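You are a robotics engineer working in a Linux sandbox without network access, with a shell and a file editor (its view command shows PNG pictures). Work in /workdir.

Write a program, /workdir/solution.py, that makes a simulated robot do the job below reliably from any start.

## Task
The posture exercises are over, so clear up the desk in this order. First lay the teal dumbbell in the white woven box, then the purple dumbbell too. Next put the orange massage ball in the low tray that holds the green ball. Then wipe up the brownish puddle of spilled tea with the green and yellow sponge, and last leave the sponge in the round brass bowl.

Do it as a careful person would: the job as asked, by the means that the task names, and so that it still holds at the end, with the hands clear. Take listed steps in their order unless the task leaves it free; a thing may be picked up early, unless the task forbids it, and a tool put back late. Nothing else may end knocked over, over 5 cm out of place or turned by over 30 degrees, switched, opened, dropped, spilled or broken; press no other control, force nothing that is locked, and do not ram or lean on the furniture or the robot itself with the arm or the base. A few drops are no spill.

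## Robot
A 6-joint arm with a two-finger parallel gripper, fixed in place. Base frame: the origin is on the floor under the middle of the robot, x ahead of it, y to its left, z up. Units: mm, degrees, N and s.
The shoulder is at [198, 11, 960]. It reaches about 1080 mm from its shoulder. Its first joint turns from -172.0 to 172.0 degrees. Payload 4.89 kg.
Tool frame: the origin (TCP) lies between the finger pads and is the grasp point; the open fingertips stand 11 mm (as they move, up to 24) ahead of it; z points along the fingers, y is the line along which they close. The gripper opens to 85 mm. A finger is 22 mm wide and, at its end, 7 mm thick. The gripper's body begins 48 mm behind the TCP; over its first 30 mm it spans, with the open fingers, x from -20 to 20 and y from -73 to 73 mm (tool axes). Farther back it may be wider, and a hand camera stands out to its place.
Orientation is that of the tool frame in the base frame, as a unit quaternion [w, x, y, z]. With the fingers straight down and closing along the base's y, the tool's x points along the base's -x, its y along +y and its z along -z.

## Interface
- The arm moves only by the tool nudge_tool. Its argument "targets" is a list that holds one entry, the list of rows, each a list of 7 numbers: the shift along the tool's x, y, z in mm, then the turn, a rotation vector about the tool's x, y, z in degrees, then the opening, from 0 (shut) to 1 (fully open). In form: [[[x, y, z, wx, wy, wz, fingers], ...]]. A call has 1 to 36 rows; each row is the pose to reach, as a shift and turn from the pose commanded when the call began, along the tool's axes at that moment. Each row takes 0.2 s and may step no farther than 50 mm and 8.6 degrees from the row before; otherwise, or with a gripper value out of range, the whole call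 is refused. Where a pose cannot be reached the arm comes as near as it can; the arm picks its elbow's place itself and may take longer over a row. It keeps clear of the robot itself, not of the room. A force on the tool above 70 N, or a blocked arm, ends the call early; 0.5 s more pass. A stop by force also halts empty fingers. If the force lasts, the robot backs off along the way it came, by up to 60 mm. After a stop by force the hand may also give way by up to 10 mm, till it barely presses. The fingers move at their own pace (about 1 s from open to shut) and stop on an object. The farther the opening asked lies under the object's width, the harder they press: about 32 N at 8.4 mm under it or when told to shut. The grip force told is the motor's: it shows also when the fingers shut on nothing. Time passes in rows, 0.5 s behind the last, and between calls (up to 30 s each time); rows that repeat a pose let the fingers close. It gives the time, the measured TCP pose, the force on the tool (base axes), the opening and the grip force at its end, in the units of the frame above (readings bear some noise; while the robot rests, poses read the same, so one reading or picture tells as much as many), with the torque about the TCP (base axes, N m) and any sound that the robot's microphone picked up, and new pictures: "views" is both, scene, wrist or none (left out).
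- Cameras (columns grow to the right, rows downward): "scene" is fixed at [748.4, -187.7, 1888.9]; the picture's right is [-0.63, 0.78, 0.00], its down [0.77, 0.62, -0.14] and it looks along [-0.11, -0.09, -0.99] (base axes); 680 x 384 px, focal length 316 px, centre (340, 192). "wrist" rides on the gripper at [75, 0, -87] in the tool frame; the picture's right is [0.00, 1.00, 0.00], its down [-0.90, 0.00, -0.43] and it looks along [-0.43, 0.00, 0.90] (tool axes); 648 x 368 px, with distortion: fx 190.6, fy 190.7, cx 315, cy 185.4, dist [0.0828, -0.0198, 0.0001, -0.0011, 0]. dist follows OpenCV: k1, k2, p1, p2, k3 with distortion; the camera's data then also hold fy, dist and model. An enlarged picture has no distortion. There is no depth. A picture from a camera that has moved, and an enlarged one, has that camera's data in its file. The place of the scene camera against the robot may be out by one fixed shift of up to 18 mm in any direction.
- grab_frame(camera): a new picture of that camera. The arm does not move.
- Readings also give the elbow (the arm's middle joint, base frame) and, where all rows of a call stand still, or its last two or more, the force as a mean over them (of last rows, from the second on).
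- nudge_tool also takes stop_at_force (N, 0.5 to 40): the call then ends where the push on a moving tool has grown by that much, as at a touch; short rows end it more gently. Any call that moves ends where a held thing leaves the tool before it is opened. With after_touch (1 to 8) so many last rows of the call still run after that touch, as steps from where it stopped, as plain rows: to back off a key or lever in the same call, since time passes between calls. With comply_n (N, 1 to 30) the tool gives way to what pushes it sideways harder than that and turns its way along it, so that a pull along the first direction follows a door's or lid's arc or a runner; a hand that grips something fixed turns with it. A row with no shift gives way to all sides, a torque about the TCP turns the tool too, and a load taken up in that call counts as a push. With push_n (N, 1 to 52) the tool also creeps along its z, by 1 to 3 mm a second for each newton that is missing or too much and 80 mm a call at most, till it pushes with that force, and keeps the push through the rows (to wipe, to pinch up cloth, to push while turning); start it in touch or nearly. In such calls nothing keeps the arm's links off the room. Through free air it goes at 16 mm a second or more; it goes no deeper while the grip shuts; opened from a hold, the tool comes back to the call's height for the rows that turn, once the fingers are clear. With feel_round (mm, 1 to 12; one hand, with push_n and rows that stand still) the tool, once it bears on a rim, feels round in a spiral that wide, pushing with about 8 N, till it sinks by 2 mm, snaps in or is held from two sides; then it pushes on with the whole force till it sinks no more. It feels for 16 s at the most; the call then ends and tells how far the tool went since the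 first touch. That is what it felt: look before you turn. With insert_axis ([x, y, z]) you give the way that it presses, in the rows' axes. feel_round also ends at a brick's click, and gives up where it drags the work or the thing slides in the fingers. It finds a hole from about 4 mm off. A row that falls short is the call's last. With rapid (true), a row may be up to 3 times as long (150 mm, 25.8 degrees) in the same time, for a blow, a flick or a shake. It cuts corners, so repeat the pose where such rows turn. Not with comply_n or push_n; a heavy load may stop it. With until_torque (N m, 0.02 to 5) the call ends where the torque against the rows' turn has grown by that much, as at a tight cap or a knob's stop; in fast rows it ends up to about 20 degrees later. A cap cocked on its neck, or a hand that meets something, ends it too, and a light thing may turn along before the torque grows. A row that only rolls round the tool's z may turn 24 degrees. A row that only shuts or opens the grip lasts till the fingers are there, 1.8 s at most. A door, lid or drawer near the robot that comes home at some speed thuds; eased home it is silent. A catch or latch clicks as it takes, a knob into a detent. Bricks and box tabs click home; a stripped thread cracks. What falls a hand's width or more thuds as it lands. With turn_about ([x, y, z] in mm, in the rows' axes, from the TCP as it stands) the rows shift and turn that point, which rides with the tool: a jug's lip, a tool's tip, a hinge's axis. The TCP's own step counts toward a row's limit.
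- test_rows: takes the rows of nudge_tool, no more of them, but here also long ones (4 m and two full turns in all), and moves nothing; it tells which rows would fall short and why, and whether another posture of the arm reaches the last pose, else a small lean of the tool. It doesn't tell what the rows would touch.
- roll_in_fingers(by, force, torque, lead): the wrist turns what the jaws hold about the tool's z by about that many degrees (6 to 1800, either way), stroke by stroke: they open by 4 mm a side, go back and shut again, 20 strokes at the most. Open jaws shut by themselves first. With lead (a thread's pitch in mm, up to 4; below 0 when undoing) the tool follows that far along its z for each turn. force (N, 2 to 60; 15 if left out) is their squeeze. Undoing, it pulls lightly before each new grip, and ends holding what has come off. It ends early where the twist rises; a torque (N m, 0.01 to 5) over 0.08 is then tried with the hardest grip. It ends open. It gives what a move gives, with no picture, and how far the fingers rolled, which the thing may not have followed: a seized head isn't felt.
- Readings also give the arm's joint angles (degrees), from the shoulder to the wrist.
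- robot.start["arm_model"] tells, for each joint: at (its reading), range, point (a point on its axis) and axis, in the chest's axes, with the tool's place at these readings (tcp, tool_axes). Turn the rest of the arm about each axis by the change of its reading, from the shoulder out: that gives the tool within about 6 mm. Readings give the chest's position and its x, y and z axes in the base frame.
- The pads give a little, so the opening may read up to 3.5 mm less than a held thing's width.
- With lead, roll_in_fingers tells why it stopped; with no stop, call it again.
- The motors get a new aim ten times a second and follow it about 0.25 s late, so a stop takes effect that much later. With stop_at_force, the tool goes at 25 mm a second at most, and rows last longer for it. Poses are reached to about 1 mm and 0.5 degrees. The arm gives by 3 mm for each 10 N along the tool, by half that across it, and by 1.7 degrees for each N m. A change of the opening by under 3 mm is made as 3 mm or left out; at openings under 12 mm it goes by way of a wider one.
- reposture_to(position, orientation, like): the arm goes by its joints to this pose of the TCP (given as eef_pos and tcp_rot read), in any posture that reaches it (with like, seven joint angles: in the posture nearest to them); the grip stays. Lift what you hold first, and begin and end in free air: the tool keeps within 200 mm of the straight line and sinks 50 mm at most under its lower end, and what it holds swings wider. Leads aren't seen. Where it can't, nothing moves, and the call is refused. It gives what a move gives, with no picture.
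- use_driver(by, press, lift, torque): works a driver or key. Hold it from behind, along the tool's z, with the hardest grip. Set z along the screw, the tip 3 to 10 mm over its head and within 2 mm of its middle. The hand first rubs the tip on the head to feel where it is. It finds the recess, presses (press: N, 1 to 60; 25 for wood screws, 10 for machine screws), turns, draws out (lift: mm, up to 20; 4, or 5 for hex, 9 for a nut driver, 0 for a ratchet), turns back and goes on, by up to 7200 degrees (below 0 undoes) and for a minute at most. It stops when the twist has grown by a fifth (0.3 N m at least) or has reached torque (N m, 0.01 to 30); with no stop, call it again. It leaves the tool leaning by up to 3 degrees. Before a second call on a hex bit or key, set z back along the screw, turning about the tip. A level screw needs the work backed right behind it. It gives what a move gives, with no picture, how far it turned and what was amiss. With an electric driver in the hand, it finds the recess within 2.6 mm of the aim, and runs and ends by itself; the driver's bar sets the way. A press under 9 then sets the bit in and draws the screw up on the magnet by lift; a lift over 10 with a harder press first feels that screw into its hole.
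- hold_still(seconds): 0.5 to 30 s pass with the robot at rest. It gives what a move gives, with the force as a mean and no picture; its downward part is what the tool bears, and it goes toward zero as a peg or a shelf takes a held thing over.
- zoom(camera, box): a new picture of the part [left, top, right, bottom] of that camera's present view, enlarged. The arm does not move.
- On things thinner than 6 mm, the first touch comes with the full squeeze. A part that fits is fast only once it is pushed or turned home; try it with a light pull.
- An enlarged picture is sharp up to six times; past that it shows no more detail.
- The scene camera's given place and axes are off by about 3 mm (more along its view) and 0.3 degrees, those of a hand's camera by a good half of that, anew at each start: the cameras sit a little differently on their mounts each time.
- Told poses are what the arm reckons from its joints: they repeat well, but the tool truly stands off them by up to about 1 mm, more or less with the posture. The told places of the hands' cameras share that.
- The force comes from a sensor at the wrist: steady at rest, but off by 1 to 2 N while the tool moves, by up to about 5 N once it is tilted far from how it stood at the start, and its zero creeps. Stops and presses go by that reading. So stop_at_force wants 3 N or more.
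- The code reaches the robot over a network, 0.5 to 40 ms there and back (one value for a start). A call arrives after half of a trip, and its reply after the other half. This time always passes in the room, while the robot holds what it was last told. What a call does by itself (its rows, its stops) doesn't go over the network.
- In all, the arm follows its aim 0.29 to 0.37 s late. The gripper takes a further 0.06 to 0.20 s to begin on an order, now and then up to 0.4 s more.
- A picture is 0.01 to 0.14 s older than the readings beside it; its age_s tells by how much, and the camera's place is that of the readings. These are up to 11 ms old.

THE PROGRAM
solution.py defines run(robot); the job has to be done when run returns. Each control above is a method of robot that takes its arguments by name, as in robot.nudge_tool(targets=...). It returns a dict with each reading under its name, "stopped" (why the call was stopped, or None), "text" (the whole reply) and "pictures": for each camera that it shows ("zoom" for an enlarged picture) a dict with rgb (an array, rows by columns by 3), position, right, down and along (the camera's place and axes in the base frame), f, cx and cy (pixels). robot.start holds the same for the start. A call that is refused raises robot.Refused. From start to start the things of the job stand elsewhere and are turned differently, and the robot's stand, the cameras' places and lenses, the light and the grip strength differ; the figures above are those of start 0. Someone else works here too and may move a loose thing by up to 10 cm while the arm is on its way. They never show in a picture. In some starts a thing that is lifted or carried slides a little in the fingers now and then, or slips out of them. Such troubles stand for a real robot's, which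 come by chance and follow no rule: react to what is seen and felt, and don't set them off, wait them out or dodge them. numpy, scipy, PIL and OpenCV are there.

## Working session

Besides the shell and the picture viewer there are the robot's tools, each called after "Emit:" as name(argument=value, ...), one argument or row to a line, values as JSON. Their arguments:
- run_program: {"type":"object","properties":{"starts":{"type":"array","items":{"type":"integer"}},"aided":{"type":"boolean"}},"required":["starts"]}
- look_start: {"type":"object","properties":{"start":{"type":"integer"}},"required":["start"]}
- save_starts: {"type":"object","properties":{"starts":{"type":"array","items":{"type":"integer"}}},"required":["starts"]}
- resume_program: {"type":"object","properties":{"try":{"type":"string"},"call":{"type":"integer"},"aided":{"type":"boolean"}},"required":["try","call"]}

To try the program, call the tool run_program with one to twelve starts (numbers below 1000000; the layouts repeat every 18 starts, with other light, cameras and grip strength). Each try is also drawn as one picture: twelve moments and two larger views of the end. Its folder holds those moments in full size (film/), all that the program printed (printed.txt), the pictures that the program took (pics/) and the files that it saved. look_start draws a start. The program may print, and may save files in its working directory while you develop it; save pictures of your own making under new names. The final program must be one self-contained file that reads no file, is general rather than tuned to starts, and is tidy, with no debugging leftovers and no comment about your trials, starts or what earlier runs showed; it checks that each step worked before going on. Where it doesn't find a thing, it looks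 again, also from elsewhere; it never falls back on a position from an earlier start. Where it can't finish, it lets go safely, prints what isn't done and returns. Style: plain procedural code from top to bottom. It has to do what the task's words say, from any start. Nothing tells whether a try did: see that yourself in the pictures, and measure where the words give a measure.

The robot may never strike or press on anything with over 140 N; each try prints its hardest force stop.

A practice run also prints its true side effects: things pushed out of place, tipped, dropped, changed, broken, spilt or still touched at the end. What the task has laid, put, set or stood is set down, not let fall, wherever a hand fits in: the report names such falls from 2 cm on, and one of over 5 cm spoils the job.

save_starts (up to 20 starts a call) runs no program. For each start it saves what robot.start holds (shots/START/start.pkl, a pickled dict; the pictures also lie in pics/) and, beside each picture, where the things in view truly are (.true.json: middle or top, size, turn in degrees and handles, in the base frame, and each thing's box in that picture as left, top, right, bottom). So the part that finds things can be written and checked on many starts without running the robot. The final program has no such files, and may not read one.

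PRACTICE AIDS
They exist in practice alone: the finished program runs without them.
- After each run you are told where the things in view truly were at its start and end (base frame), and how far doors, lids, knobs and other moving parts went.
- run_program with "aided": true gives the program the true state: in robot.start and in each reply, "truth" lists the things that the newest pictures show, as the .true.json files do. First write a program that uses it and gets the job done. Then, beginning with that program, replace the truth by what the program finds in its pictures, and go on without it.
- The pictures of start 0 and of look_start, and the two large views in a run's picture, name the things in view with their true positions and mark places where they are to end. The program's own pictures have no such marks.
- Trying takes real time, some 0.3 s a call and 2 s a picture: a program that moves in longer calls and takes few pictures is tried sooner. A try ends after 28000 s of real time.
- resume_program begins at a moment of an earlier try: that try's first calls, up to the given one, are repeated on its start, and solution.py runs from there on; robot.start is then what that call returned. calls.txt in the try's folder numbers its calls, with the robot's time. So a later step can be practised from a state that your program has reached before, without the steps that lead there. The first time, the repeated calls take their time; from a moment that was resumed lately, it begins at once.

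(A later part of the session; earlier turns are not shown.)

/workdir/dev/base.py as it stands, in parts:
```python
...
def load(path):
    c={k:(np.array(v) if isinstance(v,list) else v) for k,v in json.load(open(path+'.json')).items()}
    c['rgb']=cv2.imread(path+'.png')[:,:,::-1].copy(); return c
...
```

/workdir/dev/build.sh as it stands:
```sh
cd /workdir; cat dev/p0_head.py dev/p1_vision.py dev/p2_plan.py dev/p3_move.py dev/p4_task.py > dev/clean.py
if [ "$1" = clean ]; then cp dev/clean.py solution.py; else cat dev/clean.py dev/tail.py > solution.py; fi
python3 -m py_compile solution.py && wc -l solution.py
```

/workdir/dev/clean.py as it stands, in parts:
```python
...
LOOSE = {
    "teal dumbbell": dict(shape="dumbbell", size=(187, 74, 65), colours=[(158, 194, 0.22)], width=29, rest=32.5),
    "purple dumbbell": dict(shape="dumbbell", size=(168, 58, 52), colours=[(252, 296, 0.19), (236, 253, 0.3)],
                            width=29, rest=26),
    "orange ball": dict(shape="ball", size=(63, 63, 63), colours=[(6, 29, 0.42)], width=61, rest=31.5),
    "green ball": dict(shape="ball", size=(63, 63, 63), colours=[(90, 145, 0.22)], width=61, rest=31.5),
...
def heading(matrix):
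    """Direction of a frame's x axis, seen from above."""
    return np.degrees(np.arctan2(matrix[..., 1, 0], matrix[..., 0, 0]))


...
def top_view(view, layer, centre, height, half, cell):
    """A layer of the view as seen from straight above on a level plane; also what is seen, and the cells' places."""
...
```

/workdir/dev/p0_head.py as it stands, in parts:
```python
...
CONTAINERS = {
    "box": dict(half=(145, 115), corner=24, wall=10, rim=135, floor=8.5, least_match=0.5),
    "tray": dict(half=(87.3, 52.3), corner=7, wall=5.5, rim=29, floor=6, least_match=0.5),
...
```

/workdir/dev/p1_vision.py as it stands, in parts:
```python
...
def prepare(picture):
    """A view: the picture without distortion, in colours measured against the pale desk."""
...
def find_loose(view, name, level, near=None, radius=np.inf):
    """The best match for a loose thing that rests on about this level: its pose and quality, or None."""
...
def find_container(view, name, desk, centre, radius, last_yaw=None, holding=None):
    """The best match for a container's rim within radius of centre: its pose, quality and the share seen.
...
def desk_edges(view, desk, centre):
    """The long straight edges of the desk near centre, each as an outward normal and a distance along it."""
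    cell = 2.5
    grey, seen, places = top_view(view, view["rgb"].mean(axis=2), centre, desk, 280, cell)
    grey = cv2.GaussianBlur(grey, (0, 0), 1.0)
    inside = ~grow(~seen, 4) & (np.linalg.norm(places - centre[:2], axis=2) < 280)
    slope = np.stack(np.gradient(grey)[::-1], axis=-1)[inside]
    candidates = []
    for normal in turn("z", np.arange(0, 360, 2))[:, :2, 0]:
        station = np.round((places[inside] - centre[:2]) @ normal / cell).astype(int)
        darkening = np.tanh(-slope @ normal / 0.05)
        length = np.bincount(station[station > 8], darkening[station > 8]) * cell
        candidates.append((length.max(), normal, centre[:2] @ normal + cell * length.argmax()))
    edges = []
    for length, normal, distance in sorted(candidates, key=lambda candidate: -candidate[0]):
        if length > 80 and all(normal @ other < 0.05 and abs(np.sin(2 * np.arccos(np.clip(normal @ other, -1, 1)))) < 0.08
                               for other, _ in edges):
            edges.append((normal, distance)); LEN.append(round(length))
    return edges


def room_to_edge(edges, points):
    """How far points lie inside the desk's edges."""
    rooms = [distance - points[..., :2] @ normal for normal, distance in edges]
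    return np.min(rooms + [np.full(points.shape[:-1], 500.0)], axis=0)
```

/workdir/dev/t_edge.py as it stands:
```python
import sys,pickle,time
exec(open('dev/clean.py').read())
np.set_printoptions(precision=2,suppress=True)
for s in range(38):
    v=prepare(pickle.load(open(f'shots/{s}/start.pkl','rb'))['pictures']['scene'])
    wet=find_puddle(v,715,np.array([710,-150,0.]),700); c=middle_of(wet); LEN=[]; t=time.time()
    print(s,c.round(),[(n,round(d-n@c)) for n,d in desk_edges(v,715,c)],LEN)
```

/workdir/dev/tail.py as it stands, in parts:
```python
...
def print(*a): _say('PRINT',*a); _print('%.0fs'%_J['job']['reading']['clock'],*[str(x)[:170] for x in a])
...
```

```bash
cd /workdir && python3 - <<'E'
p='dev/p1_vision.py'; s=open(p).read()
a=s.index("        if length > 80 and all(normal @ other"); b=s.index("    return edges\n")
s=s[:a]+"""        if length > 150 and all(abs(normal @ other) < 0.05 for other, _ in edges):
            edges.append((normal, distance))
"""+s[b:]
s=s.replace('"""The long straight edges of the desk near centre, each as an outward normal and a distance along it."""','"""The desk\'s one or two long edges near centre, each as an outward normal and a distance along it."""')
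open(p,'w').write(s)
E
sh dev/build.sh; python3 dev/t_edge.py
cat > dev/t_scene.py <<'E'
import sys,pickle,json,time
exec(open('dev/clean.py').read())
np.set_printoptions(precision=1,suppress=True,linewidth=200)
def truth(L):
    T={}
    for t in L:
        n=t['name']; p=np.array(t.get('centre',t.get('top')),float); y=t.get('yaw',0)
        if n=='dumbbell': n='teal dumbbell' if t['size'][0]>180 else 'purple dumbbell'
        elif n=='massage ball': n='orange ball' if 'orange ball' not in T else 'green ball'
        elif n=='sponge':
            c=np.array(t['corners'])[:,:2]; a,b=c[1]-c[0],c[2]-c[1]; a=a if a@a>b@b else b; y=np.degrees(np.arctan2(a[1],a[0]))
        n={'woven box':'box','ball tray':'tray','medium metal bowl':'bowl'}.get(n,n); T[n]=(p,y)
    return T
if __name__=='__main__':
  for s in range(int(sys.argv[1]),int(sys.argv[2])):
    t0=time.time()
    v=prepare(pickle.load(open(f'shots/{s}/start.pkl','rb'))['pictures']['scene'])
    T=truth(json.load(open(f'shots/{s}/pics/000_scene.true.json'))['things'])
    F={n:find_loose(v,n,715,np.array([710,-150]),750) for n in LOOSE}
    for n in ('box','bowl'): F[n]=find_container(v,n,715,np.array([710,-150,0.]),750)
    g=F['green ball']['pose'][0]; F['tray']=find_container(v,'tray',715,g,80,None,g)
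    sh=np.median([F[n]['pose'][0][:2]-T[n][0][:2] for n in T if F.get(n)],0)
    o=f'{s} {sh} '
    for n,f in F.items():
        if f is None: o+=n[:4]+' NONE|'; continue
        e=''
        if n in T: e='%.0f'%np.linalg.norm(f['pose'][0][:2]-T[n][0][:2]-sh)+('' if 'ball' in n or n=='bowl' else '/%.0f'%((heading(f['pose'][1])-T[n][1]+90)%180-90))
        o+='%s %.2f %s|'%(n[:4],f['quality'],e)
    print(o,'%.1fs'%(time.time()-t0))
E
(python3 dev/t_scene.py 0 19 > dev/o1.txt &  python3 dev/t_scene.py 19 38 > dev/o2.txt; wait); cat dev/o1.txt dev/o2.txt
```

```text
1434 solution.py
0 [671.  41.] [(array([-1.,  0.]), 120), (array([0., 1.]), 152)] []
1 [696.  34.] [(array([-1.,  0.]), 115), (array([0., 1.]), 155)] []
2 [649.  94.] [(array([-1.,  0.]), 120), (array([0., 1.]), 152)] []
3 [656.  95.] [(array([-0.99,  0.14]), 88)] []
4 [659. 138.] [(array([-1.,  0.]), 110), (array([-0.03,  1.  ]), 152)] []
5 [596.  92.] [(array([-1.,  0.]), 112), (array([0., 1.]), 158)] []
6 [605.  85.] [(array([-1.,  0.]), 112), (array([-0.03,  1.  ]), 155)] []
7 [636.  89.] [(array([-1.,  0.]), 108), (array([0., 1.]), 158)] []
8 [664.  96.] [(array([-1.,  0.]), 120), (array([0., 1.]), 155)] []
9 [658.  86.] [(array([-1.,  0.]), 112), (array([0., 1.]), 155)] []
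10 [654.  48.] [(array([0., 1.]), 155), (array([-1.,  0.]), 120)] []
11 [654.  99.] [(array([-1.  ,  0.03]), 118), (array([0., 1.]), 152)] []
12 [706.  96.] [(array([-1.,  0.]), 118), (array([0., 1.]), 155)] []
13 [674.  44.] [(array([-1.  ,  0.03]), 120), (array([0., 1.]), 155)] []
14 [719.  82.] [(array([-1.,  0.]), 112), (array([0., 1.]), 155)] []
15 [661. 149.] [(array([0., 1.]), 152), (array([-1.,  0.]), 120)] []
16 [596.  90.] [(array([0., 1.]), 155), (array([-1.,  0.]), 110)] []
17 [719.  94.] [(array([0.03, 1.  ]), 158), (array([-1.  ,  0.03]), 110)] []
18 [654.  31.] [(array([-1.,  0.]), 118), (array([0., 1.]), 155)] []
19 [714.  39.] [(array([-1.,  0.]), 115), (array([0., 1.]), 158)] []
20 [665.  92.] [(array([-1.,  0.]), 120), (array([0., 1.]), 152)] []
21 [640.  95.] [(array([-1.,  0.]), 108), (array([0., 1.]), 155)] []
22 [651. 140.] [(array([-1.,  0.]), 112), (array([0., 1.]), 157)] []
23 [606. 102.] [(array([-1.,  0.]), 112), (array([0., 1.]), 155)] []
24 [595.  99.] [(array([-1.,  0.]), 108), (array([0., 1.]), 152)] []
25 [645.  96.] [(array([-1.,  0.]), 108), (array([0., 1.]), 155)] []
26 [662. 110.] [(array([-1.,  0.]), 120), (array([0., 1.]), 152)] []
27 [660. 105.] [(array([-1.,  0.]), 112), (array([0., 1.]), 155)] []
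28 [669.  51.] [(array([0., 1.]), 155), (array([-1.,  0.]), 118)] []
29 [666. 101.] [(array([-1.,  0.]), 120), (array([0., 1.]), 152)] []
30 [715.  91.] [(array([0., 1.]), 155), (array([-1.,  0.]), 118)] []
31 [656.  39.] [(array([-1.,  0.]), 120), (array([0., 1.]), 152)] []
32 [698.  98.] [(array([-1.,  0.]), 112), (array([0., 1.]), 155)] []
33 [664. 138.] [(array([-1.,  0.]), 120), (array([0., 1.]), 152)] []
34 [591.  90.] [(array([0., 1.]), 155), (array([-1.,  0.]), 110)] []
35 [721.  94.] [(array([-1.,  0.]), 120), (array([0., 1.]), 155)] []
36 [660.  50.] [(array([0., 1.]), 155), (array([-1.,  0.]), 118)] []
37 [710.  40.] [(array([-1.,  0.]), 110), (array([0., 1.]), 155)] []
0 [11.4 -2.2] teal 0.81 1/0|purp 0.86 3/-1|oran 0.76 2|gree 0.85 |spon 0.87 2/1|box 0.62 6/0|bowl 0.79 3|tray 0.65 2/-0| 1.4s
1 [-5.6 -9. ] teal 0.90 2/-0|purp 0.91 3/-0|oran 0.84 2|gree 0.88 |spon 0.96 1/0|box 0.72 6/-0|bowl 0.74 4|tray 0.74 2/0| 1.2s
2 [-12.   -0.9] teal 0.82 0/0|purp 0.84 1/-0|oran 0.76 3|gree 0.89 |spon 0.81 1/1|box 0.76 3/-0|bowl 0.79 4|tray 0.59 2/-0| 1.3s
3 [4.8 2.7] teal 0.83 0/0|purp 0.87 1/0|oran 0.80 2|gree 0.88 |spon 0.89 0/-0|box 0.73 5/0|bowl 0.69 4|tray 0.66 3/0| 1.3s
4 [ 6.9 -6.3] teal 0.87 2/-1|purp 0.87 2/-1|oran 0.77 2|gree 0.92 |spon 0.90 0/1|box 0.68 3/-0|bowl 0.71 2|tray 0.83 1/-0| 1.2s
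5 [-6.1 -0.3] teal 0.79 1/0|purp 0.79 2/-0|oran 0.72 1|gree 0.86 |spon 0.83 2/-1|box 0.75 5/-0|bowl 0.64 3|tray 0.66 | 1.2s
6 [  4. -10.] teal 0.86 1/-1|purp 0.89 0/-1|oran 0.83 1|gree 0.89 |spon 0.90 0/0|box 0.72 2/0|bowl 0.75 2|tray 0.84 1/0| 1.3s
7 [-11.   -3.5] teal 0.85 1/1|purp 0.87 2/-0|oran 0.79 0|gree 0.88 |spon 0.86 1/0|box 0.69 4/-0|bowl 0.69 3|tray 0.71 2/-0| 1.2s
8 [3.7 2.7] teal 0.82 0/-0|purp 0.88 1/-0|oran 0.78 2|gree 0.90 |spon 0.86 1/0|box 0.67 3/-0|bowl 0.65 4|tray 0.68 2/-0| 1.3s
9 [ 6.8 -5.5] teal 0.80 0/1|purp 0.82 1/0|oran 0.74 2|gree 0.89 |spon 0.86 1/-1|box 0.73 6/0|bowl 0.66 5|tray 0.60 3/0| 1.5s
10 [-6.   3.7] teal 0.82 1/1|purp 0.85 2/0|oran 0.74 1|gree 0.93 |spon 0.86 2/1|box 0.60 8/1|bowl 0.75 2|tray 0.68 1/0| 1.3s
11 [-7.1  6. ] teal 0.84 2/0|purp 0.88 2/0|oran 0.78 2|gree 0.86 |spon 0.86 2/1|box 0.76 4/0|bowl 0.66 5|tray 0.54 1/1| 1.3s
12 [-2.5  2.2] teal 0.86 0/-0|purp 0.89 1/-0|oran 0.81 1|gree 0.88 |spon 0.94 1/1|box 0.72 3/-0|bowl 0.73 2|tray 0.86 2/-0| 1.3s
13 [12.1 -0.9] teal 0.85 0/-1|purp 0.88 1/-0|oran 0.81 2|gree 0.85 |spon 0.90 1/0|box 0.80 5/0|bowl 0.68 5|tray 0.70 2/-0| 1.3s
14 [15.4 -9.2] teal 0.88 1/0|purp 0.90 2/-0|oran 0.81 2|gree 0.88 |spon 0.91 1/0|box 0.75 5/0|bowl 0.71 3|tray 0.80 2/0| 1.3s
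15 [1.6 3.7] teal 0.90 0/0|purp 0.89 1/-0|oran 0.84 2|gree 0.95 |spon 0.91 1/-0|box 0.69 1/-0|bowl 0.70 1|tray 0.82 0/-0| 1.3s
16 [-2.2 -4.3] teal 0.80 1/0|purp 0.84 1/-0|oran 0.79 1|gree 0.92 |spon 0.90 1/-1|box 0.82 2/0|bowl 0.67 1|tray 0.63 2/-0| 1.5s
17 [9.4 1.5] teal 0.88 1/1|purp 0.90 2/1|oran 0.81 3|gree 0.90 |spon 0.96 1/1|box 0.77 4/0|bowl 0.66 5|tray 0.71 1/1| 1.4s
18 [ -7.5 -11.7] teal 0.86 2/0|purp 0.91 3/-1|oran 0.84 1|gree 0.90 |spon 0.93 2/1|box 0.68 5/0|bowl 0.79 3|tray 0.67 1/0| 1.3s
19 [ 9.9 -2.7] teal 0.80 0/-0|purp 0.84 1/-0|oran 0.71 2|gree 0.84 |spon 0.80 0/-1|box 0.61 2/0|bowl 0.70 3|tray 0.47 2/0| 1.3s
20 [ 4.9 -3.6] teal 0.85 2/-0|purp 0.89 2/-0|oran 0.80 0|gree 0.92 |spon 0.88 1/1|box 0.65 3/0|bowl 0.76 1|tray 0.75 1/0| 1.4s
21 [-6.8  1.2] teal 0.89 1/0|purp 0.88 1/-0|oran 0.79 1|gree 0.90 |spon 0.92 1/0|box 0.78 5/-0|bowl 0.77 2|tray 0.77 0/-0| 1.3s
22 [-0.8 -2.3] teal 0.82 0/-0|purp 0.85 1/-0|oran 0.76 2|gree 0.90 |spon 0.93 2/-1|box 0.72 4/0|bowl 0.72 3|tray 0.78 1/0| 1.2s
23 [4.2 9.8] teal 0.87 1/0|purp 0.90 1/-0|oran 0.78 2|gree 0.89 |spon 0.91 2/-0|box 0.79 3/-0|bowl 0.56 3|tray 0.76 0/0| 1.2s
24 [-7.5  5.2] teal 0.86 1/-0|purp 0.90 2/-0|oran 0.79 2|gree 0.88 |spon 0.91 3/1|box 0.67 2/-0|bowl 0.73 3|tray 0.82 1/-0| 1.2s
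25 [-3.5  5.1] teal 0.79 1/1|purp 0.82 1/-0|oran 0.78 2|gree 0.89 |spon 0.83 2/-1|box 0.71 3/0|bowl 0.62 6|tray 0.59 2/-0| 1.3s
26 [ 2.3 13.8] teal 0.82 1/-0|purp 0.84 0/-1|oran 0.77 2|gree 0.89 |spon 0.86 1/1|box 0.77 1/0|bowl 0.58 2|tray 0.63 1/0| 1.3s
27 [ 8.5 11.1] teal 0.87 0/0|purp 0.88 1/-0|oran 0.79 1|gree 0.87 |spon 0.93 1/-0|box 0.80 5/-0|bowl 0.72 2|tray 0.77 1/-0| 1.4s
28 [8.2 6.2] teal 0.79 0/-0|purp 0.81 1/-1|oran 0.75 2|gree 0.87 |spon 0.84 2/1|box 0.71 5/0|bowl 0.80 5|tray 0.65 2/-0| 1.4s
29 [5.6 5.7] teal 0.87 1/-0|purp 0.92 3/0|oran 0.81 1|gree 0.93 |spon 0.93 2/0|box 0.65 4/-0|bowl 0.75 3|tray 0.81 1/0| 1.2s
30 [ 3.7 -2.7] teal 0.79 2/-1|purp 0.82 3/-1|oran 0.73 2|gree 0.88 |spon 0.77 1/0|box 0.51 5/0|bowl 0.71 3|tray 0.61 1/-0| 1.3s
31 [-3.7 -5.4] teal 0.79 0/-1|purp 0.83 1/-0|oran 0.77 2|gree 0.88 |spon 0.85 1/2|box 0.72 4/0|bowl 0.73 4|tray 0.70 1/0| 1.3s
32 [-4.7  3.9] teal 0.87 0/0|purp 0.89 1/-0|oran 0.80 2|gree 0.91 |spon 0.96 2/-1|box 0.75 4/0|bowl 0.77 3|tray 0.81 1/-0| 1.3s
33 [ 4.2 -7.2] teal 0.79 1/-0|purp 0.80 1/-1|oran 0.72 1|gree 0.82 |spon 0.81 1/-0|box 0.69 5/-0|bowl 0.60 4|tray 0.45 1/-1| 1.4s
34 [-9.1 -3.8] teal 0.78 1/1|purp 0.83 2/-0|oran 0.73 2|gree 0.86 |spon 0.85 0/0|box 0.77 4/-0|bowl 0.78 2|tray 0.59 2/0| 1.4s
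35 [11.4  0.4] teal 0.82 2/0|purp 0.85 2/0|oran 0.78 3|gree 0.86 |spon 0.85 2/1|box 0.74 3/1|bowl 0.64 2|tray 0.55 1/0| 1.4s
36 [0.4 6.4] teal 0.88 0/0|purp 0.90 1/-0|oran 0.82 1|gree 0.91 |spon 0.92 0/1|box 0.75 3/0|bowl 0.72 3|tray 0.82 1/0| 1.4s
37 [ 9.4 -2.9] teal 0.83 1/-0|purp 0.85 2/-1|oran 0.77 2|gree 0.90 |spon 0.94 2/-0|box 0.70 4/-0|bowl 0.71 3|tray 0.69 2/-0| 1.3s
```

```bash
cd /workdir && python3 - <<'E'
p='dev/p1_vision.py'; s=open(p).read()
a=s.index("    edges = []\n    for length, normal, distance in sorted"); b=s.index("def room_to_edge")
s=s[:a]+"""    corner = max(zip(candidates, candidates[45:] + candidates[:45]), key=lambda pair: pair[0][0] + pair[1][0])
    return [(normal, distance) for length, normal, distance in corner if length > 150]


"""+s[b:]
s=s.replace("The desk's one or two long edges near centre, each as an outward normal and a distance along it.","The edges of the desk's corner near centre, each as an outward normal and a distance along it.")
open(p,'w').write(s)
p='dev/p0_head.py'; s=open(p).read()
s=s.replace("floor=8.5, least_match=0.5","floor=8.5, least_match=0.45")
open(p,'w').write(s)
E
sh dev/build.sh; python3 dev/t_edge.py | awk '{print}' | head -40; python3 dev/ov.py 8.3:22,24,26 8.1:20 2>&1 | tail -3
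```

```text
1431 solution.py
0 [671.  41.] [(array([0., 1.]), 152), (array([-1.,  0.]), 120)] []
1 [696.  34.] [(array([0., 1.]), 155), (array([-1.,  0.]), 115)] []
2 [649.  94.] [(array([0., 1.]), 152), (array([-1.,  0.]), 120)] []
3 [656.  95.] [(array([-0.99,  0.14]), 88)] []
4 [659. 138.] [(array([0., 1.]), 157), (array([-1.,  0.]), 110)] []
5 [596.  92.] [(array([0., 1.]), 158), (array([-1.,  0.]), 112)] []
6 [605.  85.] [(array([0., 1.]), 152), (array([-1.,  0.]), 112)] []
7 [636.  89.] [(array([0., 1.]), 158), (array([-1.,  0.]), 108)] []
8 [664.  96.] [(array([0., 1.]), 155), (array([-1.,  0.]), 120)] []
9 [658.  86.] [(array([0., 1.]), 155), (array([-1.,  0.]), 112)] []
10 [654.  48.] [(array([0., 1.]), 155), (array([-1.,  0.]), 120)] []
11 [654.  99.] [(array([0.03, 1.  ]), 152), (array([-1.  ,  0.03]), 118)] []
12 [706.  96.] [(array([0., 1.]), 155), (array([-1.,  0.]), 118)] []
13 [674.  44.] [(array([0., 1.]), 155), (array([-1.,  0.]), 120)] []
14 [719.  82.] [(array([0., 1.]), 155), (array([-1.,  0.]), 112)] []
15 [661. 149.] [(array([0., 1.]), 152), (array([-1.,  0.]), 120)] []
16 [596.  90.] [(array([0., 1.]), 155), (array([-1.,  0.]), 110)] []
17 [719.  94.] [(array([0.03, 1.  ]), 158), (array([-1.  ,  0.03]), 110)] []
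18 [654.  31.] [(array([0., 1.]), 155), (array([-1.,  0.]), 118)] []
19 [714.  39.] [(array([0., 1.]), 158), (array([-1.,  0.]), 115)] []
20 [665.  92.] [(array([0., 1.]), 152), (array([-1.,  0.]), 120)] []
21 [640.  95.] [(array([0., 1.]), 155), (array([-1.,  0.]), 108)] []
22 [651. 140.] [(array([0., 1.]), 157), (array([-1.,  0.]), 112)] []
23 [606. 102.] [(array([0., 1.]), 155), (array([-1.,  0.]), 112)] []
24 [595.  99.] [(array([0., 1.]), 152), (array([-1.,  0.]), 108)] []
25 [645.  96.] [(array([0., 1.]), 155), (array([-1.,  0.]), 108)] []
26 [662. 110.] [(array([0., 1.]), 152), (array([-1.,  0.]), 120)] []
27 [660. 105.] [(array([0., 1.]), 155), (array([-1.,  0.]), 112)] []
28 [669.  51.] [(array([0., 1.]), 155), (array([-1.,  0.]), 118)] []
29 [666. 101.] [(array([0., 1.]), 152), (array([-1.,  0.]), 120)] []
30 [715.  91.] [(array([0., 1.]), 155), (array([-1.,  0.]), 118)] []
31 [656.  39.] [(array([0., 1.]), 152), (array([-1.,  0.]), 120)] []
32 [698.  98.] [(array([0., 1.]), 155), (array([-1.,  0.]), 112)] []
33 [664. 138.] [(array([0., 1.]), 152), (array([-1.,  0.]), 120)] []
34 [591.  90.] [(array([0., 1.]), 155), (array([-1.,  0.]), 110)] []
35 [721.  94.] [(array([0., 1.]), 155), (array([-1.,  0.]), 120)] []
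36 [660.  50.] [(array([0., 1.]), 155), (array([-1.,  0.]), 118)] []
37 [710.  40.] [(array([0., 1.]), 155), (array([-1.,  0.]), 110)] []
    ims+=[draw(next(e for e in V if e['call']==int(c))) for c in calls.split(',')]
               ~~~~^^^^^^^^^^^^^^^^^^^^^^^^^^^^^^^^^^^
StopIteration
```

```bash
cd /workdir && python3 - <<'E'
exec(open('dev/clean.py').read())
import pickle
v=prepare(pickle.load(open(f'shots/3/start.pkl','rb'))['pictures']['scene'])
rgb,seen,pl=top_view(v,v['rgb'],np.array([656,95.]),715,280,1.0)
cv2.imwrite('dev/t2.png',np.clip(rgb[::-1,:,::-1]*200,0,255).astype('u1'))
E
python3 dev/ov.py 8.3:22,24,26
```

```text
(no output)
```

View /workdir/dev/t2.png

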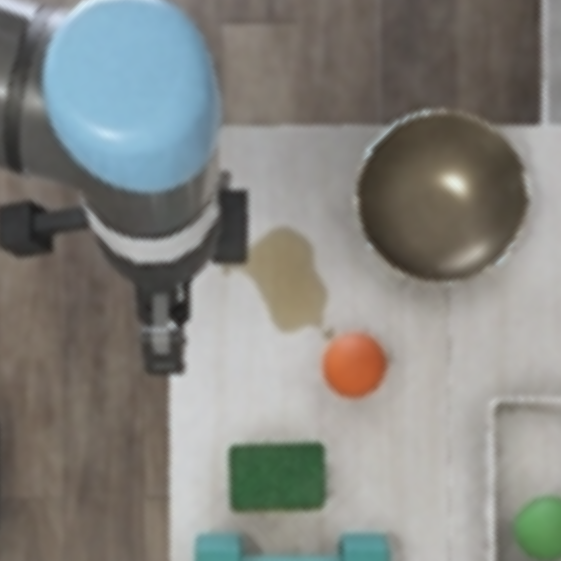

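View /workdir/dev/t.png

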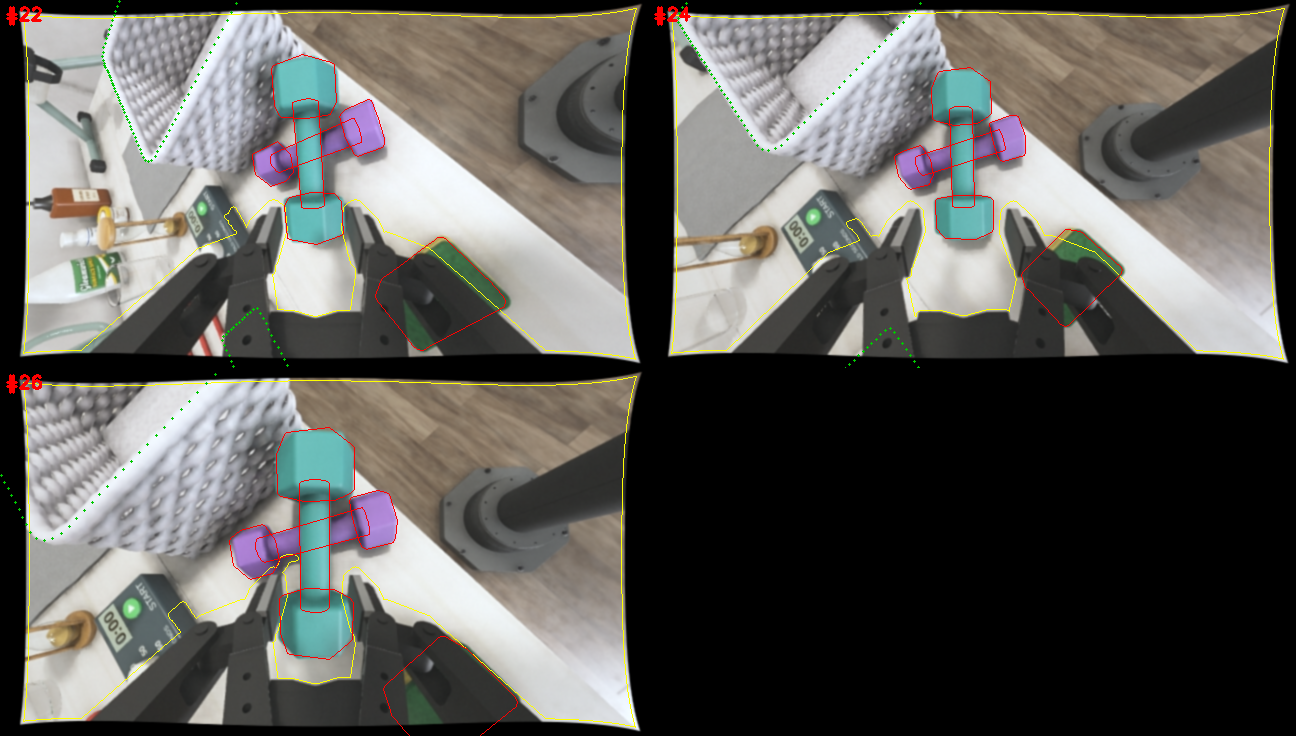

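Emit:
run_program(
  starts=[3,6],
  aided=true,
)

```text
start 3: the program ran to its end; ended at 293 s after 156 calls; force stops 0; side effects: none; picture: runs/009_start3/film.png
truly, at the start (base frame, mm): dumbbell middle [660.0, -200.0, 748.0], turned 0.0 degrees; woven box middle [670.0, -550.0, 782.0], turned -90.0 degrees; dumbbell middle [635.0, -311.0, 741.0], turned 163.0 degrees; massage ball middle [723.0, 1.0, 746.0], turned 108.0 degrees; ball tray top [910.0, -120.0, 721.0], turned -90.0 degrees; sponge middle [647.0, -107.0, 731.0]; medium metal bowl middle [804.0, 153.0, 748.0], turned 88.0 degrees
truly, at the end (base frame, mm): dumbbell middle [670.0, -498.0, 756.0], turned 0.0 degrees; woven box middle [670.0, -550.0, 782.0], turned -90.0 degrees; dumbbell middle [679.0, -600.0, 749.0], turned 166.0 degrees; massage ball middle [908.0, -80.0, 752.0], turned 59.0 degrees; ball tray top [910.0, -120.0, 721.0], turned -90.0 degrees; sponge middle [805.0, 151.0, 746.0]; medium metal bowl middle [804.0, 153.0, 748.0], turned 88.0 degrees
truly, parts that move: timer dial turns from 0 (shut) to 270 (open) degrees: 0 at the start, 0 to 0 on the way, 0 at the end; start key slides from 0 (shut) to 2 (open) mm: -0 at the start, -0 to -0 on the way, -0 at the end; left pedal turns from 0 (shut) to 360 (open) degrees: -0 at the start, -0 to -0 on the way, -0 at the end
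292s Done.

start 6: the program ran to its end; ended at 265 s after 143 calls; force stops 0; side effects: none; picture: runs/009_start6/film.png
truly, at the start (base frame, mm): dumbbell middle [610.0, -200.0, 748.0], turned 0.0 degrees; woven box middle [620.0, -550.0, 782.0], turned -90.0 degrees; dumbbell middle [610.0, -320.0, 741.0], turned 0.0 degrees; massage ball middle [649.0, -116.0, 746.0], turned 96.0 degrees; ball tray top [839.0, -144.0, 721.0], turned 89.0 degrees; sponge middle [555.0, -13.0, 731.0]; medium metal bowl middle [809.0, 164.0, 748.0], turned 16.0 degrees
truly, at the end (base frame, mm): dumbbell middle [620.0, -499.0, 756.0], turned 0.0 degrees; woven box middle [620.0, -550.0, 782.0], turned -90.0 degrees; dumbbell middle [631.0, -592.0, 749.0], turned 1.0 degrees; massage ball middle [837.0, -180.0, 752.0], turned 152.0 degrees; ball tray top [839.0, -144.0, 721.0], turned 89.0 degrees; sponge middle [810.0, 162.0, 746.0]; medium metal bowl middle [809.0, 164.0, 748.0], turned 16.0 degrees
truly, parts that move: timer dial turns from 0 (shut) to 270 (open) degrees: 0 at the start, 0 to 0 on the way, 0 at the end; start key slides from 0 (shut) to 2 (open) mm: -0 at the start, -0 to -0 on the way, -0 at the end
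264s Done.
```

```bash
cd /workdir && cat runs/009_start3/log.txt | cut -c1-220 | grep -v ' loose ' ; grep ' loose ' runs/009_start3/log.txt | cut -c1-150 | head -70
```

```text
  3.7 #2  cont box q 0.73 s 1.00 [ 675.  -542.5  715. ] err [5.  7.5] 0.0 tilt 0
  3.7 #2  cont bowl q 0.73 s 1.00 [806.6 152.7 715. ] err [ 2.6 -0.3]
  3.7 #3  cont tray q 0.81 s 1.00 [ 911.6 -117.2  715. ] err [1.6 2.8] 0.1 tilt 0
  3.7 == look over the desk None
  9.6 calib [-2.9 -4.   0. ] 715.0 wrist -3.0
  9.6 == measure the cameras None
  9.6 plan grasp teal dumbbell at [ 663.4 -201.3  753.4] lean 10 j6 -28 spare 243 58.0 0.9s
 12.8 plan grasp teal dumbbell at [ 663.7 -200.3  753.4] lean 10 j6 -28 spare 243 58.0 0.5s
 22.1 plan grasp teal dumbbell at [ 621.5 -195.   801.9] lean 16 j6 -31 spare 256 58.0 0.7s
 24.3 plan grasp teal dumbbell at [ 663.7 -200.1  753.4] lean 10 j6 -28 spare 243 58.0 0.7s
 26.6 plan grasp teal dumbbell at [ 663.3 -200.2  753.4] lean 10 j6 -28 spare 244 58.0 0.6s
 35.5 #21 fingers 0 28.3 26.7 F [0.1, -2.8, -0.3] [663.4, -201.0, 753.7]
 44.2 #26  held teal dumbbell in tool [-1.7  0.  16.8] pitch 8.3 roll -0.7 err [ 1.9 -1.4 -0.3] -0.0 tilt 0 gap 28.7 26.8 F [0.2, -0.8, -19.5]
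 44.2 #26  cont box q 0.91 s 0.57 [ 672. -549.  715.] err [2. 1.] -0.0 tilt 0
 52.0 #29 STOP stopped in row 14: the force on the tool changed by as much as was asked; the commanded pose now lies on the row's line, as far al [672.7, -498.6, 772.4] F [0.4, -0.2, -18.3] gap 28.7 26.4
 55.2 #30  held teal dumbbell in tool [-1.3  0.  16.9] pitch 7.3 roll 0.1 err [ 1.4 -0.7 -0.5] -0.1 tilt 0 gap 28.7 26.4 F [0.4, -0.2, -18.3]
 55.2 #30 touch True at [ 672.8 -498.8  772.4] lean 8 j6 -47 spare 101 dz 0.0 F [0.4, -0.2, -18.3]
 57.4 #31 fingers 46 46.5 0.1 F [0.2, -0.9, 0.1] [672.6, -498.7, 773.9]
 62.4 #34  cont box q 0.88 s 0.79 [ 672. -549.  715.] err [2. 1.] -0.0 tilt 0
 62.4 == lay the teal dumbbell in the box None
 62.4 plan grasp purple dumbbell at [ 637.7 -311.4  747. ] lean 0 j6 -23 spare 266 58.0 0.6s
 66.0 plan grasp purple dumbbell at [ 636.8 -311.9  747. ] lean 0 j6 -23 spare 266 58.0 0.5s
 74.9 #41 fingers 0 28.3 27.3 F [-1.5, -2.6, 0.4] [636.6, -312.7, 747.3]
 83.3 #46  held purple dumbbell in tool [-0.7  0.   1.2] pitch 2.9 roll 1.0 err [ 1.7 -2.3  4.9] -0.2 tilt 0 gap 28.3 26.7 F [-0.2, -0.7, -8.9]
 83.3 #46  cont box q 0.93 s 0.52 [ 671.7 -551.5  715. ] err [ 1.7 -1.5] -0.0 tilt 0
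 91.1 #49 STOP stopped in row 13: the force on the tool changed by as much as was asked; the commanded pose now lies on the row's line, as far al [678.3, -601.5, 761.0] F [0.8, -0.7, -9.6] gap 28.3 26.7
 94.2 #50  held purple dumbbell in tool [-0.6  0.   3. ] pitch 1.3 roll 0.3 err [ 2.  -1.9  4. ] 0.1 tilt 4 gap 28.3 26.7 F [0.8, -0.7, -9.6]
 94.2 #50 touch True at [ 679.  -601.2  760.7] lean 5 j6 -38 spare 77 dz 0.3 F [0.8, -0.7, -9.6]
 96.4 #51 fingers 46 45.8 0.1 F [-0.3, -0.5, 0.4] [678.4, -601.5, 761.8]
101.3 #54  cont box q 0.84 s 0.68 [ 669.8 -549.4  715. ] err [-0.2  0.6] -0.1 tilt 0
101.3 == lay the purple dumbbell in the box None
101.3 plan grasp orange ball at [726.8   2.4 750.5] lean 0 j6 -13 spare 255 85.0 0.2s
107.4 plan grasp orange ball at [725.7   0.2 750.5] lean 0 j6 -15 spare 256 85.0 0.2s
115.8 #61 fingers 0 58.1 25.6 F [0.5, -0.9, 0.3] [725.9, -0.2, 749.7]
122.3 #65  held orange ball in tool [-0.5 -0.  10.6] pitch -0.0 roll -0.0 err [ 2.  -3.9 -0.6] gap 58.4 25.9 F [0.4, 0.0, -1.0]
122.3 #65  cont tray q 0.94 s 0.62 [ 910.1 -124.2  715. ] err [ 0.1 -4.2] -0.1 tilt 0
127.5 #68 STOP stopped in row 14: the force on the tool changed by as much as was asked; the commanded pose now lies on the row's line, as far al [909.7, -83.6, 760.2] F [-0.4, 0.4, 1.5] gap 58.4 26.1
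130.9 #69  held orange ball in tool [ 0.3  0.  10.2] pitch -0.0 roll 0.0 err [ 1.5 -3.4  0. ] gap 58.4 26.1 F [-0.4, 0.4, 1.5]
130.9 #69  cont tray q 0.55 s 0.63 [ 910.7 -122.8  715. ] err [ 0.7 -2.8] -0.6 tilt 0
130.9 #69 touch True at [909.8 -83.9 763.1] lean 0 j6 30 spare 64 dz -2.9 F [-0.4, 0.4, 1.5]
133.2 #70 fingers 72 72.1 0.0 F [-0.1, 0.4, 1.5] [909.7, -83.6, 760.2]
137.3 #73  cont tray q 0.87 s 0.93 [ 910.5 -124.8  715. ] err [ 0.5 -4.8] 0.0 tilt 0
137.3 == put the orange ball in the tray None
137.3 edges [(array([0., 1.]), np.float64(246.25000000000014)), (array([-1.,  0.]), np.float64(-540.0))]
137.3 plan grasp sponge at [ 650.  -107.9  749.9] lean 0 j6 -24 spare 323 85.0 0.2s
141.1 plan grasp sponge at [ 648.3 -107.6  749.9] lean 0 j6 -24 spare 325 85.0 0.1s
150.0 #80 fingers 37.0 38.8 8.2 F [0.0, -0.3, 6.1] [648.6, -108.0, 752.1]
157.0 #84  held sponge in tool [ 0.3 -0.  27.1] pitch -0.0 roll 0.1 err [ 1.3 -1.6  0.5] -0.6 tilt 0 gap 36.4 6.4 F [0.1, -0.8, 0.1]
157.0 #84  cont bowl q 0.65 s 0.45 [808.9 152.4 715. ] err [ 4.9 -0.6]
157.0 #84 tea left mm2 6132.360000000001 [660.8  95.2]
157.0 strokes 4862 285 2 [607.6 156.7 645.5  15.  653.5 169.  692.   25.1]
162.6 #88 STOP stopped in row 12: the force on the tool changed by as much as was asked; the commanded pose now lies on the row's line, as far al [608.6, 156.6, 757.8] F [0.4, -0.4, 0.2] gap 44.8 2.4
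183.9 #98 stroke done [647.2, 15.6, 841.0] 6.0
188.9 #102 STOP stopped in row 13: the force on the tool changed by as much as was asked; the commanded pose now lies on the row's line, as far al [654.2, 169.1, 756.2] F [0.5, -1.1, 3.1] gap 38.8 7.2
209.2 #112 stroke done [692.1, 25.2, 838.2] 6.0
214.3 #115  held sponge in tool [-1.3 -0.  27.1] pitch -0.0 roll 0.1 err [ 1.3 -3.   0.1] 0.1 tilt 0 gap 38.5 6.3 F [-0.3, -0.6, 0.4]
214.3 #115  cont bowl q 0.62 s 1.00 [806.8 149.8 715. ] err [ 2.8 -3.2]
214.3 #115 tea left mm2 0.0 
214.3 strokes 5793 285 2 [607.6 156.7 645.5  15.  653.5 169.  692.   25.1]
220.7 #119 STOP stopped in row 13: the force on the tool changed by as much as was asked; the commanded pose now lies on the row's line, as far al [606.6, 156.0, 756.3] F [-0.5, -0.1, 3.0] gap 38.8 6.8
239.8 #128 stroke done [644.3, 14.2, 840.2] 5.8
244.8 #132 STOP stopped in row 13: the force on the tool changed by as much as was asked; the commanded pose now lies on the row's line, as far al [652.1, 168.1, 757.0] F [0.1, -0.7, 2.8] gap 38.8 7.3
265.1 #142 stroke done [690.2, 24.9, 839.9] 6.0
268.4 #144  held sponge in tool [-1.4 -0.  27.1] pitch -0.0 roll 0.1 err [ 1.8 -3.   0.4] 0.1 tilt 0 gap 38.5 6.2 F [0.1, -0.6, -0.9]
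268.4 #144  cont bowl q 0.62 s 1.00 [806.6 149.8 715. ] err [ 2.6 -3.2]
268.4 #144 tea left mm2 0.0 
268.4 == wipe up the tea None
270.8 #146  held sponge in tool [ 0.8 -0.  27.1] pitch -0.0 roll 0.1 err [ 0.3 -1.6 -0.1] -0.2 tilt 0 gap 38.5 5.4 F [0.2, -0.3, 0.2]
270.8 #146  cont bowl q 0.78 s 0.66 [805.8 149.8 715. ] err [ 1.8 -3.2]
274.6 #148 STOP stopped in row 18: the force on the tool changed by as much as was asked; the commanded pose now lies on the row's line, as far al [806.0, 148.9, 765.6] F [0.2, 0.0, 2.6] gap 38.8 6.2
278.8 #149  held sponge in tool [-7.8  0.  27.1] pitch -0.0 roll 0.1 err [ 6.5 -7.5 -2.5] 0.2 tilt 0 gap 38.8 6.2 F [0.2, 0.0, 2.6]
278.8 #149  cont bowl q 0.80 s 0.57 [804.9 151.1 715. ] err [ 0.9 -1.9]
278.8 #149 touch True at [806.3 149.2 774.1] lean 0 j6 46 spare 158 dz -8.5 F [0.2, 0.0, 2.6]
281.1 #150 fingers 72 72.8 0.1 F [0.3, -0.2, 0.5] [806.0, 149.0, 765.1]
285.3 #153  cont bowl q 0.74 s 1.00 [805.9 149.9 715. ] err [ 1.9 -3.1]
285.3 == leave the sponge in the bowl None
291.5 #155  cont box q 0.73 s 1.00 [ 672.5 -547.5  715. ] err [2.5 2.5] 0.0 tilt 0
291.5 #155  cont bowl q 0.75 s 1.00 [803.5 148.2 715. ] err [-0.5 -4.8]
291.5 #156  cont tray q 0.89 s 1.00 [ 909.  -120.9  715. ] err [-1.  -0.9] 0.0 tilt 0
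291.5 == look over the desk None
291.5 #156 tea left mm2 0.0 
291.5 PRINT Done.
  3.7 #2  loose teal dumbbell q 0.83 s 1.03 [ 665.2 -197.3  747.5] err [ 5.2  2.7 -0.5] 0.0 tilt 0 
  3.7 #2  loose purple dumbbell q 0.87 s 1.02 [ 640.4 -307.2  741. ] err [5.4 3.8 0. ] 0.0 tilt 0 
  3.7 #2  loose orange ball q 0.80 s 1.11 [727.1   1.8 746.5] err [4.1 0.8 0.5] 
  3.7 #2  loose green ball q 0.88 s 1.11 [ 914.7 -156.5  746.5]  
  3.7 #2  loose sponge q 0.90 s 1.08 [ 651.9 -104.6  731. ] err [4.9 2.4 0. ] -0.3 tilt 0 
 12.8 #7  loose teal dumbbell q 0.95 s 0.94 [ 662.6 -200.3  747.5] err [ 2.6 -0.3 -0.5] 0.0 tilt 0 
 12.8 #7  loose purple dumbbell q 0.97 s 0.92 [ 637.  -311.6  741. ] err [ 2.  -0.6  0. ] -0.5 tilt 0 
 12.8 #7  loose orange ball q 0.86 s 1.04 [726.3   0.6 746.5] err [ 3.3 -0.4  0.5] 
 12.8 #7  loose green ball -
 12.8 #7  loose sponge q 0.98 s 1.03 [ 649.3 -107.7  731. ] err [ 2.3 -0.7  0. ] -0.7 tilt 0 
 15.3 #9  loose teal dumbbell q 0.97 s 0.93 [ 662.6 -200.6  747.5] err [ 2.6 -0.6 -0.5] -0.0 tilt 0 
 15.3 #9  loose purple dumbbell q 0.98 s 0.91 [ 636.8 -312.1  741. ] err [ 1.8 -1.1  0. ] -0.4 tilt 0 
 15.3 #9  loose orange ball q 0.88 s 1.03 [726.6   1.5 746.5] err [3.6 0.5 0.5] 
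 15.3 #9  loose green ball -
 15.3 #9  loose sponge q 0.97 s 1.02 [ 648.5 -106.7  731. ] err [1.5 0.3 0. ] 0.2 tilt 0 
 18.9 #11  loose teal dumbbell q 0.74 s 0.00 [ 619.9 -195.1  796.1] err [-40.1   4.9  48.1] 2.9 tilt 0 ASLANT 6
 18.9 #11  loose purple dumbbell q 0.98 s 0.81 [ 636.9 -312.6  741. ] err [ 1.9 -1.6  0. ] -0.9 tilt 0 
 18.9 #11  loose orange ball q 0.98 s 0.61 [727.    2.2 746.5] err [4.  1.2 0.5] 
 18.9 #11  loose green ball -
 18.9 #11  loose sponge q 0.88 s 0.92 [ 647.7 -106.5  731. ] err [0.7 0.5 0. ] -0.4 tilt 0 
 24.3 #14  loose teal dumbbell q 0.94 s 0.95 [ 662.7 -200.1  747.5] err [ 2.7 -0.1 -0.5] 0.0 tilt 0 
 24.3 #14  loose purple dumbbell q 0.96 s 0.92 [ 637.1 -311.1  741. ] err [ 2.1 -0.1  0. ] -0.7 tilt 0 
 24.3 #14  loose orange ball q 0.87 s 0.85 [726.7  -0.1 746.5] err [ 3.7 -1.1  0.5] 
 24.3 #14  loose green ball -
 24.3 #14  loose sponge q 0.99 s 0.96 [ 648.6 -107.6  731. ] err [ 1.6 -0.6  0. ] -0.2 tilt 0 
 26.6 #16  loose teal dumbbell q 0.95 s 0.95 [ 662.2 -200.2  747.5] err [ 2.2 -0.2 -0.5] 0.0 tilt 0 
 26.6 #16  loose purple dumbbell q 0.97 s 0.92 [ 636.6 -311.6  741. ] err [ 1.6 -0.6  0. ] -0.4 tilt 0 
 26.6 #16  loose orange ball q 0.87 s 1.04 [725.8   0.4 746.5] err [ 2.8 -0.6  0.5] 
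 26.6 #16  loose green ball -
 26.6 #16  loose sponge q 0.99 s 1.03 [ 648.5 -107.7  731. ] err [ 1.5 -0.7  0. ] -0.3 tilt 0 
 29.2 #18  loose teal dumbbell q 0.97 s 0.93 [ 662.3 -200.4  747.5] err [ 2.3 -0.4 -0.5] -0.3 tilt 0 
 29.2 #18  loose purple dumbbell q 0.97 s 0.91 [ 636.6 -312.2  741. ] err [ 1.6 -1.2  0. ] -0.5 tilt 0 
 29.2 #18  loose orange ball q 0.87 s 1.03 [726.3   1.2 746.5] err [3.3 0.2 0.5] 
 29.2 #18  loose green ball -
 29.2 #18  loose sponge q 0.97 s 1.02 [ 648.2 -106.9  731. ] err [1.2 0.1 0. ] -0.0 tilt 0 
 33.1 #20  loose teal dumbbell -
 33.1 #20  loose purple dumbbell q 0.98 s 0.81 [ 636.7 -312.3  741. ] err [ 1.7 -1.3  0. ] -1.0 tilt 0 
 33.1 #20  loose orange ball q 0.98 s 0.64 [726.8   2.4 746.5] err [3.8 1.4 0.5] 
 33.1 #20  loose green ball -
 33.1 #20  loose sponge q 0.88 s 0.92 [ 647.7 -106.3  731. ] err [0.7 0.7 0. ] -0.1 tilt 0 
 44.2 #26  loose purple dumbbell q 0.88 s 0.93 [ 638. -312.  741.] err [ 3. -1.  0.] -0.0 tilt 0 
 62.4 #34  loose teal dumbbell q 0.95 s 0.93 [ 671.8 -498.5  756. ] err [ 1.8 -0.5  0. ] -0.1 tilt 0 
 62.4 #34  loose purple dumbbell q 0.93 s 0.94 [ 637.7 -311.4  741. ] err [ 2.7 -0.4  0. ] -0.1 tilt 0 
 66.0 #36  loose teal dumbbell -
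 66.0 #36  loose purple dumbbell q 0.97 s 0.91 [ 636.8 -311.9  741. ] err [ 1.8 -0.9  0. ] -0.5 tilt 0 
 66.0 #36  loose sponge q 0.98 s 1.03 [ 648.7 -107.8  731. ] err [ 1.7 -0.8  0. ] -0.3 tilt 0 
 68.8 #38  loose teal dumbbell -
 68.8 #38  loose purple dumbbell q 0.98 s 0.89 [ 636.6 -312.1  741. ] err [ 1.6 -1.1  0. ] -0.5 tilt 0 
 68.8 #38  loose sponge q 0.97 s 1.02 [ 648.9 -107.5  731. ] err [ 1.9 -0.5  0. ] -0.5 tilt 0 
 72.4 #40  loose teal dumbbell -
 72.4 #40  loose purple dumbbell -
 72.4 #40  loose sponge -
 83.3 #46  loose teal dumbbell q 0.97 s 0.77 [ 672.1 -499.5  756. ] err [ 2.1 -1.5  0. ] -0.3 tilt 0 
101.3 #54  loose teal dumbbell q 0.96 s 0.94 [ 672.2 -499.4  756. ] err [ 2.2 -1.4  0. ] -0.0 tilt 0 
101.3 #54  loose purple dumbbell q 0.96 s 0.92 [ 680.6 -601.8  749.5] err [ 1.6 -1.8  0.5] -0.2 tilt 0 
107.4 #56  loose orange ball q 0.94 s 1.04 [725.7   0.2 746.5] err [ 2.7 -0.8  0.5] 
107.4 #56  loose green ball -
107.4 #56  loose sponge q 0.96 s 1.03 [ 648.1 -107.3  731. ] err [ 1.1 -0.3  0. ] 0.0 tilt 0 
109.6 #58  loose orange ball q 0.95 s 1.03 [725.6   0.2 746.5] err [ 2.6 -0.8  0.5] 
109.6 #58  loose green ball -
109.6 #58  loose sponge q 0.96 s 0.97 [ 650.  -107.9  731. ] err [ 3.  -0.9  0. ] -0.1 tilt 0 
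113.4 #60  loose orange ball q 0.94 s 1.02 [726.   -0.  746.5] err [ 3.  -1.   0.5] 
113.4 #60  loose green ball -
113.4 #60  loose sponge q 0.98 s 0.54 [ 650.3 -107.8  731. ] err [ 3.3 -0.8  0. ] -2.4 tilt 0 
122.3 #65  loose green ball -
122.3 #65  loose sponge -
137.3 #73  loose orange ball q 0.98 s 1.04 [909.3 -82.8 752.5] err [ 1.3 -2.8  0.5] 
137.3 #73  loose green ball q 0.97 s 0.99 [ 911.2 -163.9  752.5] err [ 1.2 -3.9  0.5] 
137.3 #73  loose sponge -
141.1 #75  loose sponge q 0.97 s 1.03 [ 648.3 -107.6  731. ] err [ 1.3 -0.6  0. ] -0.2 tilt 0 
```

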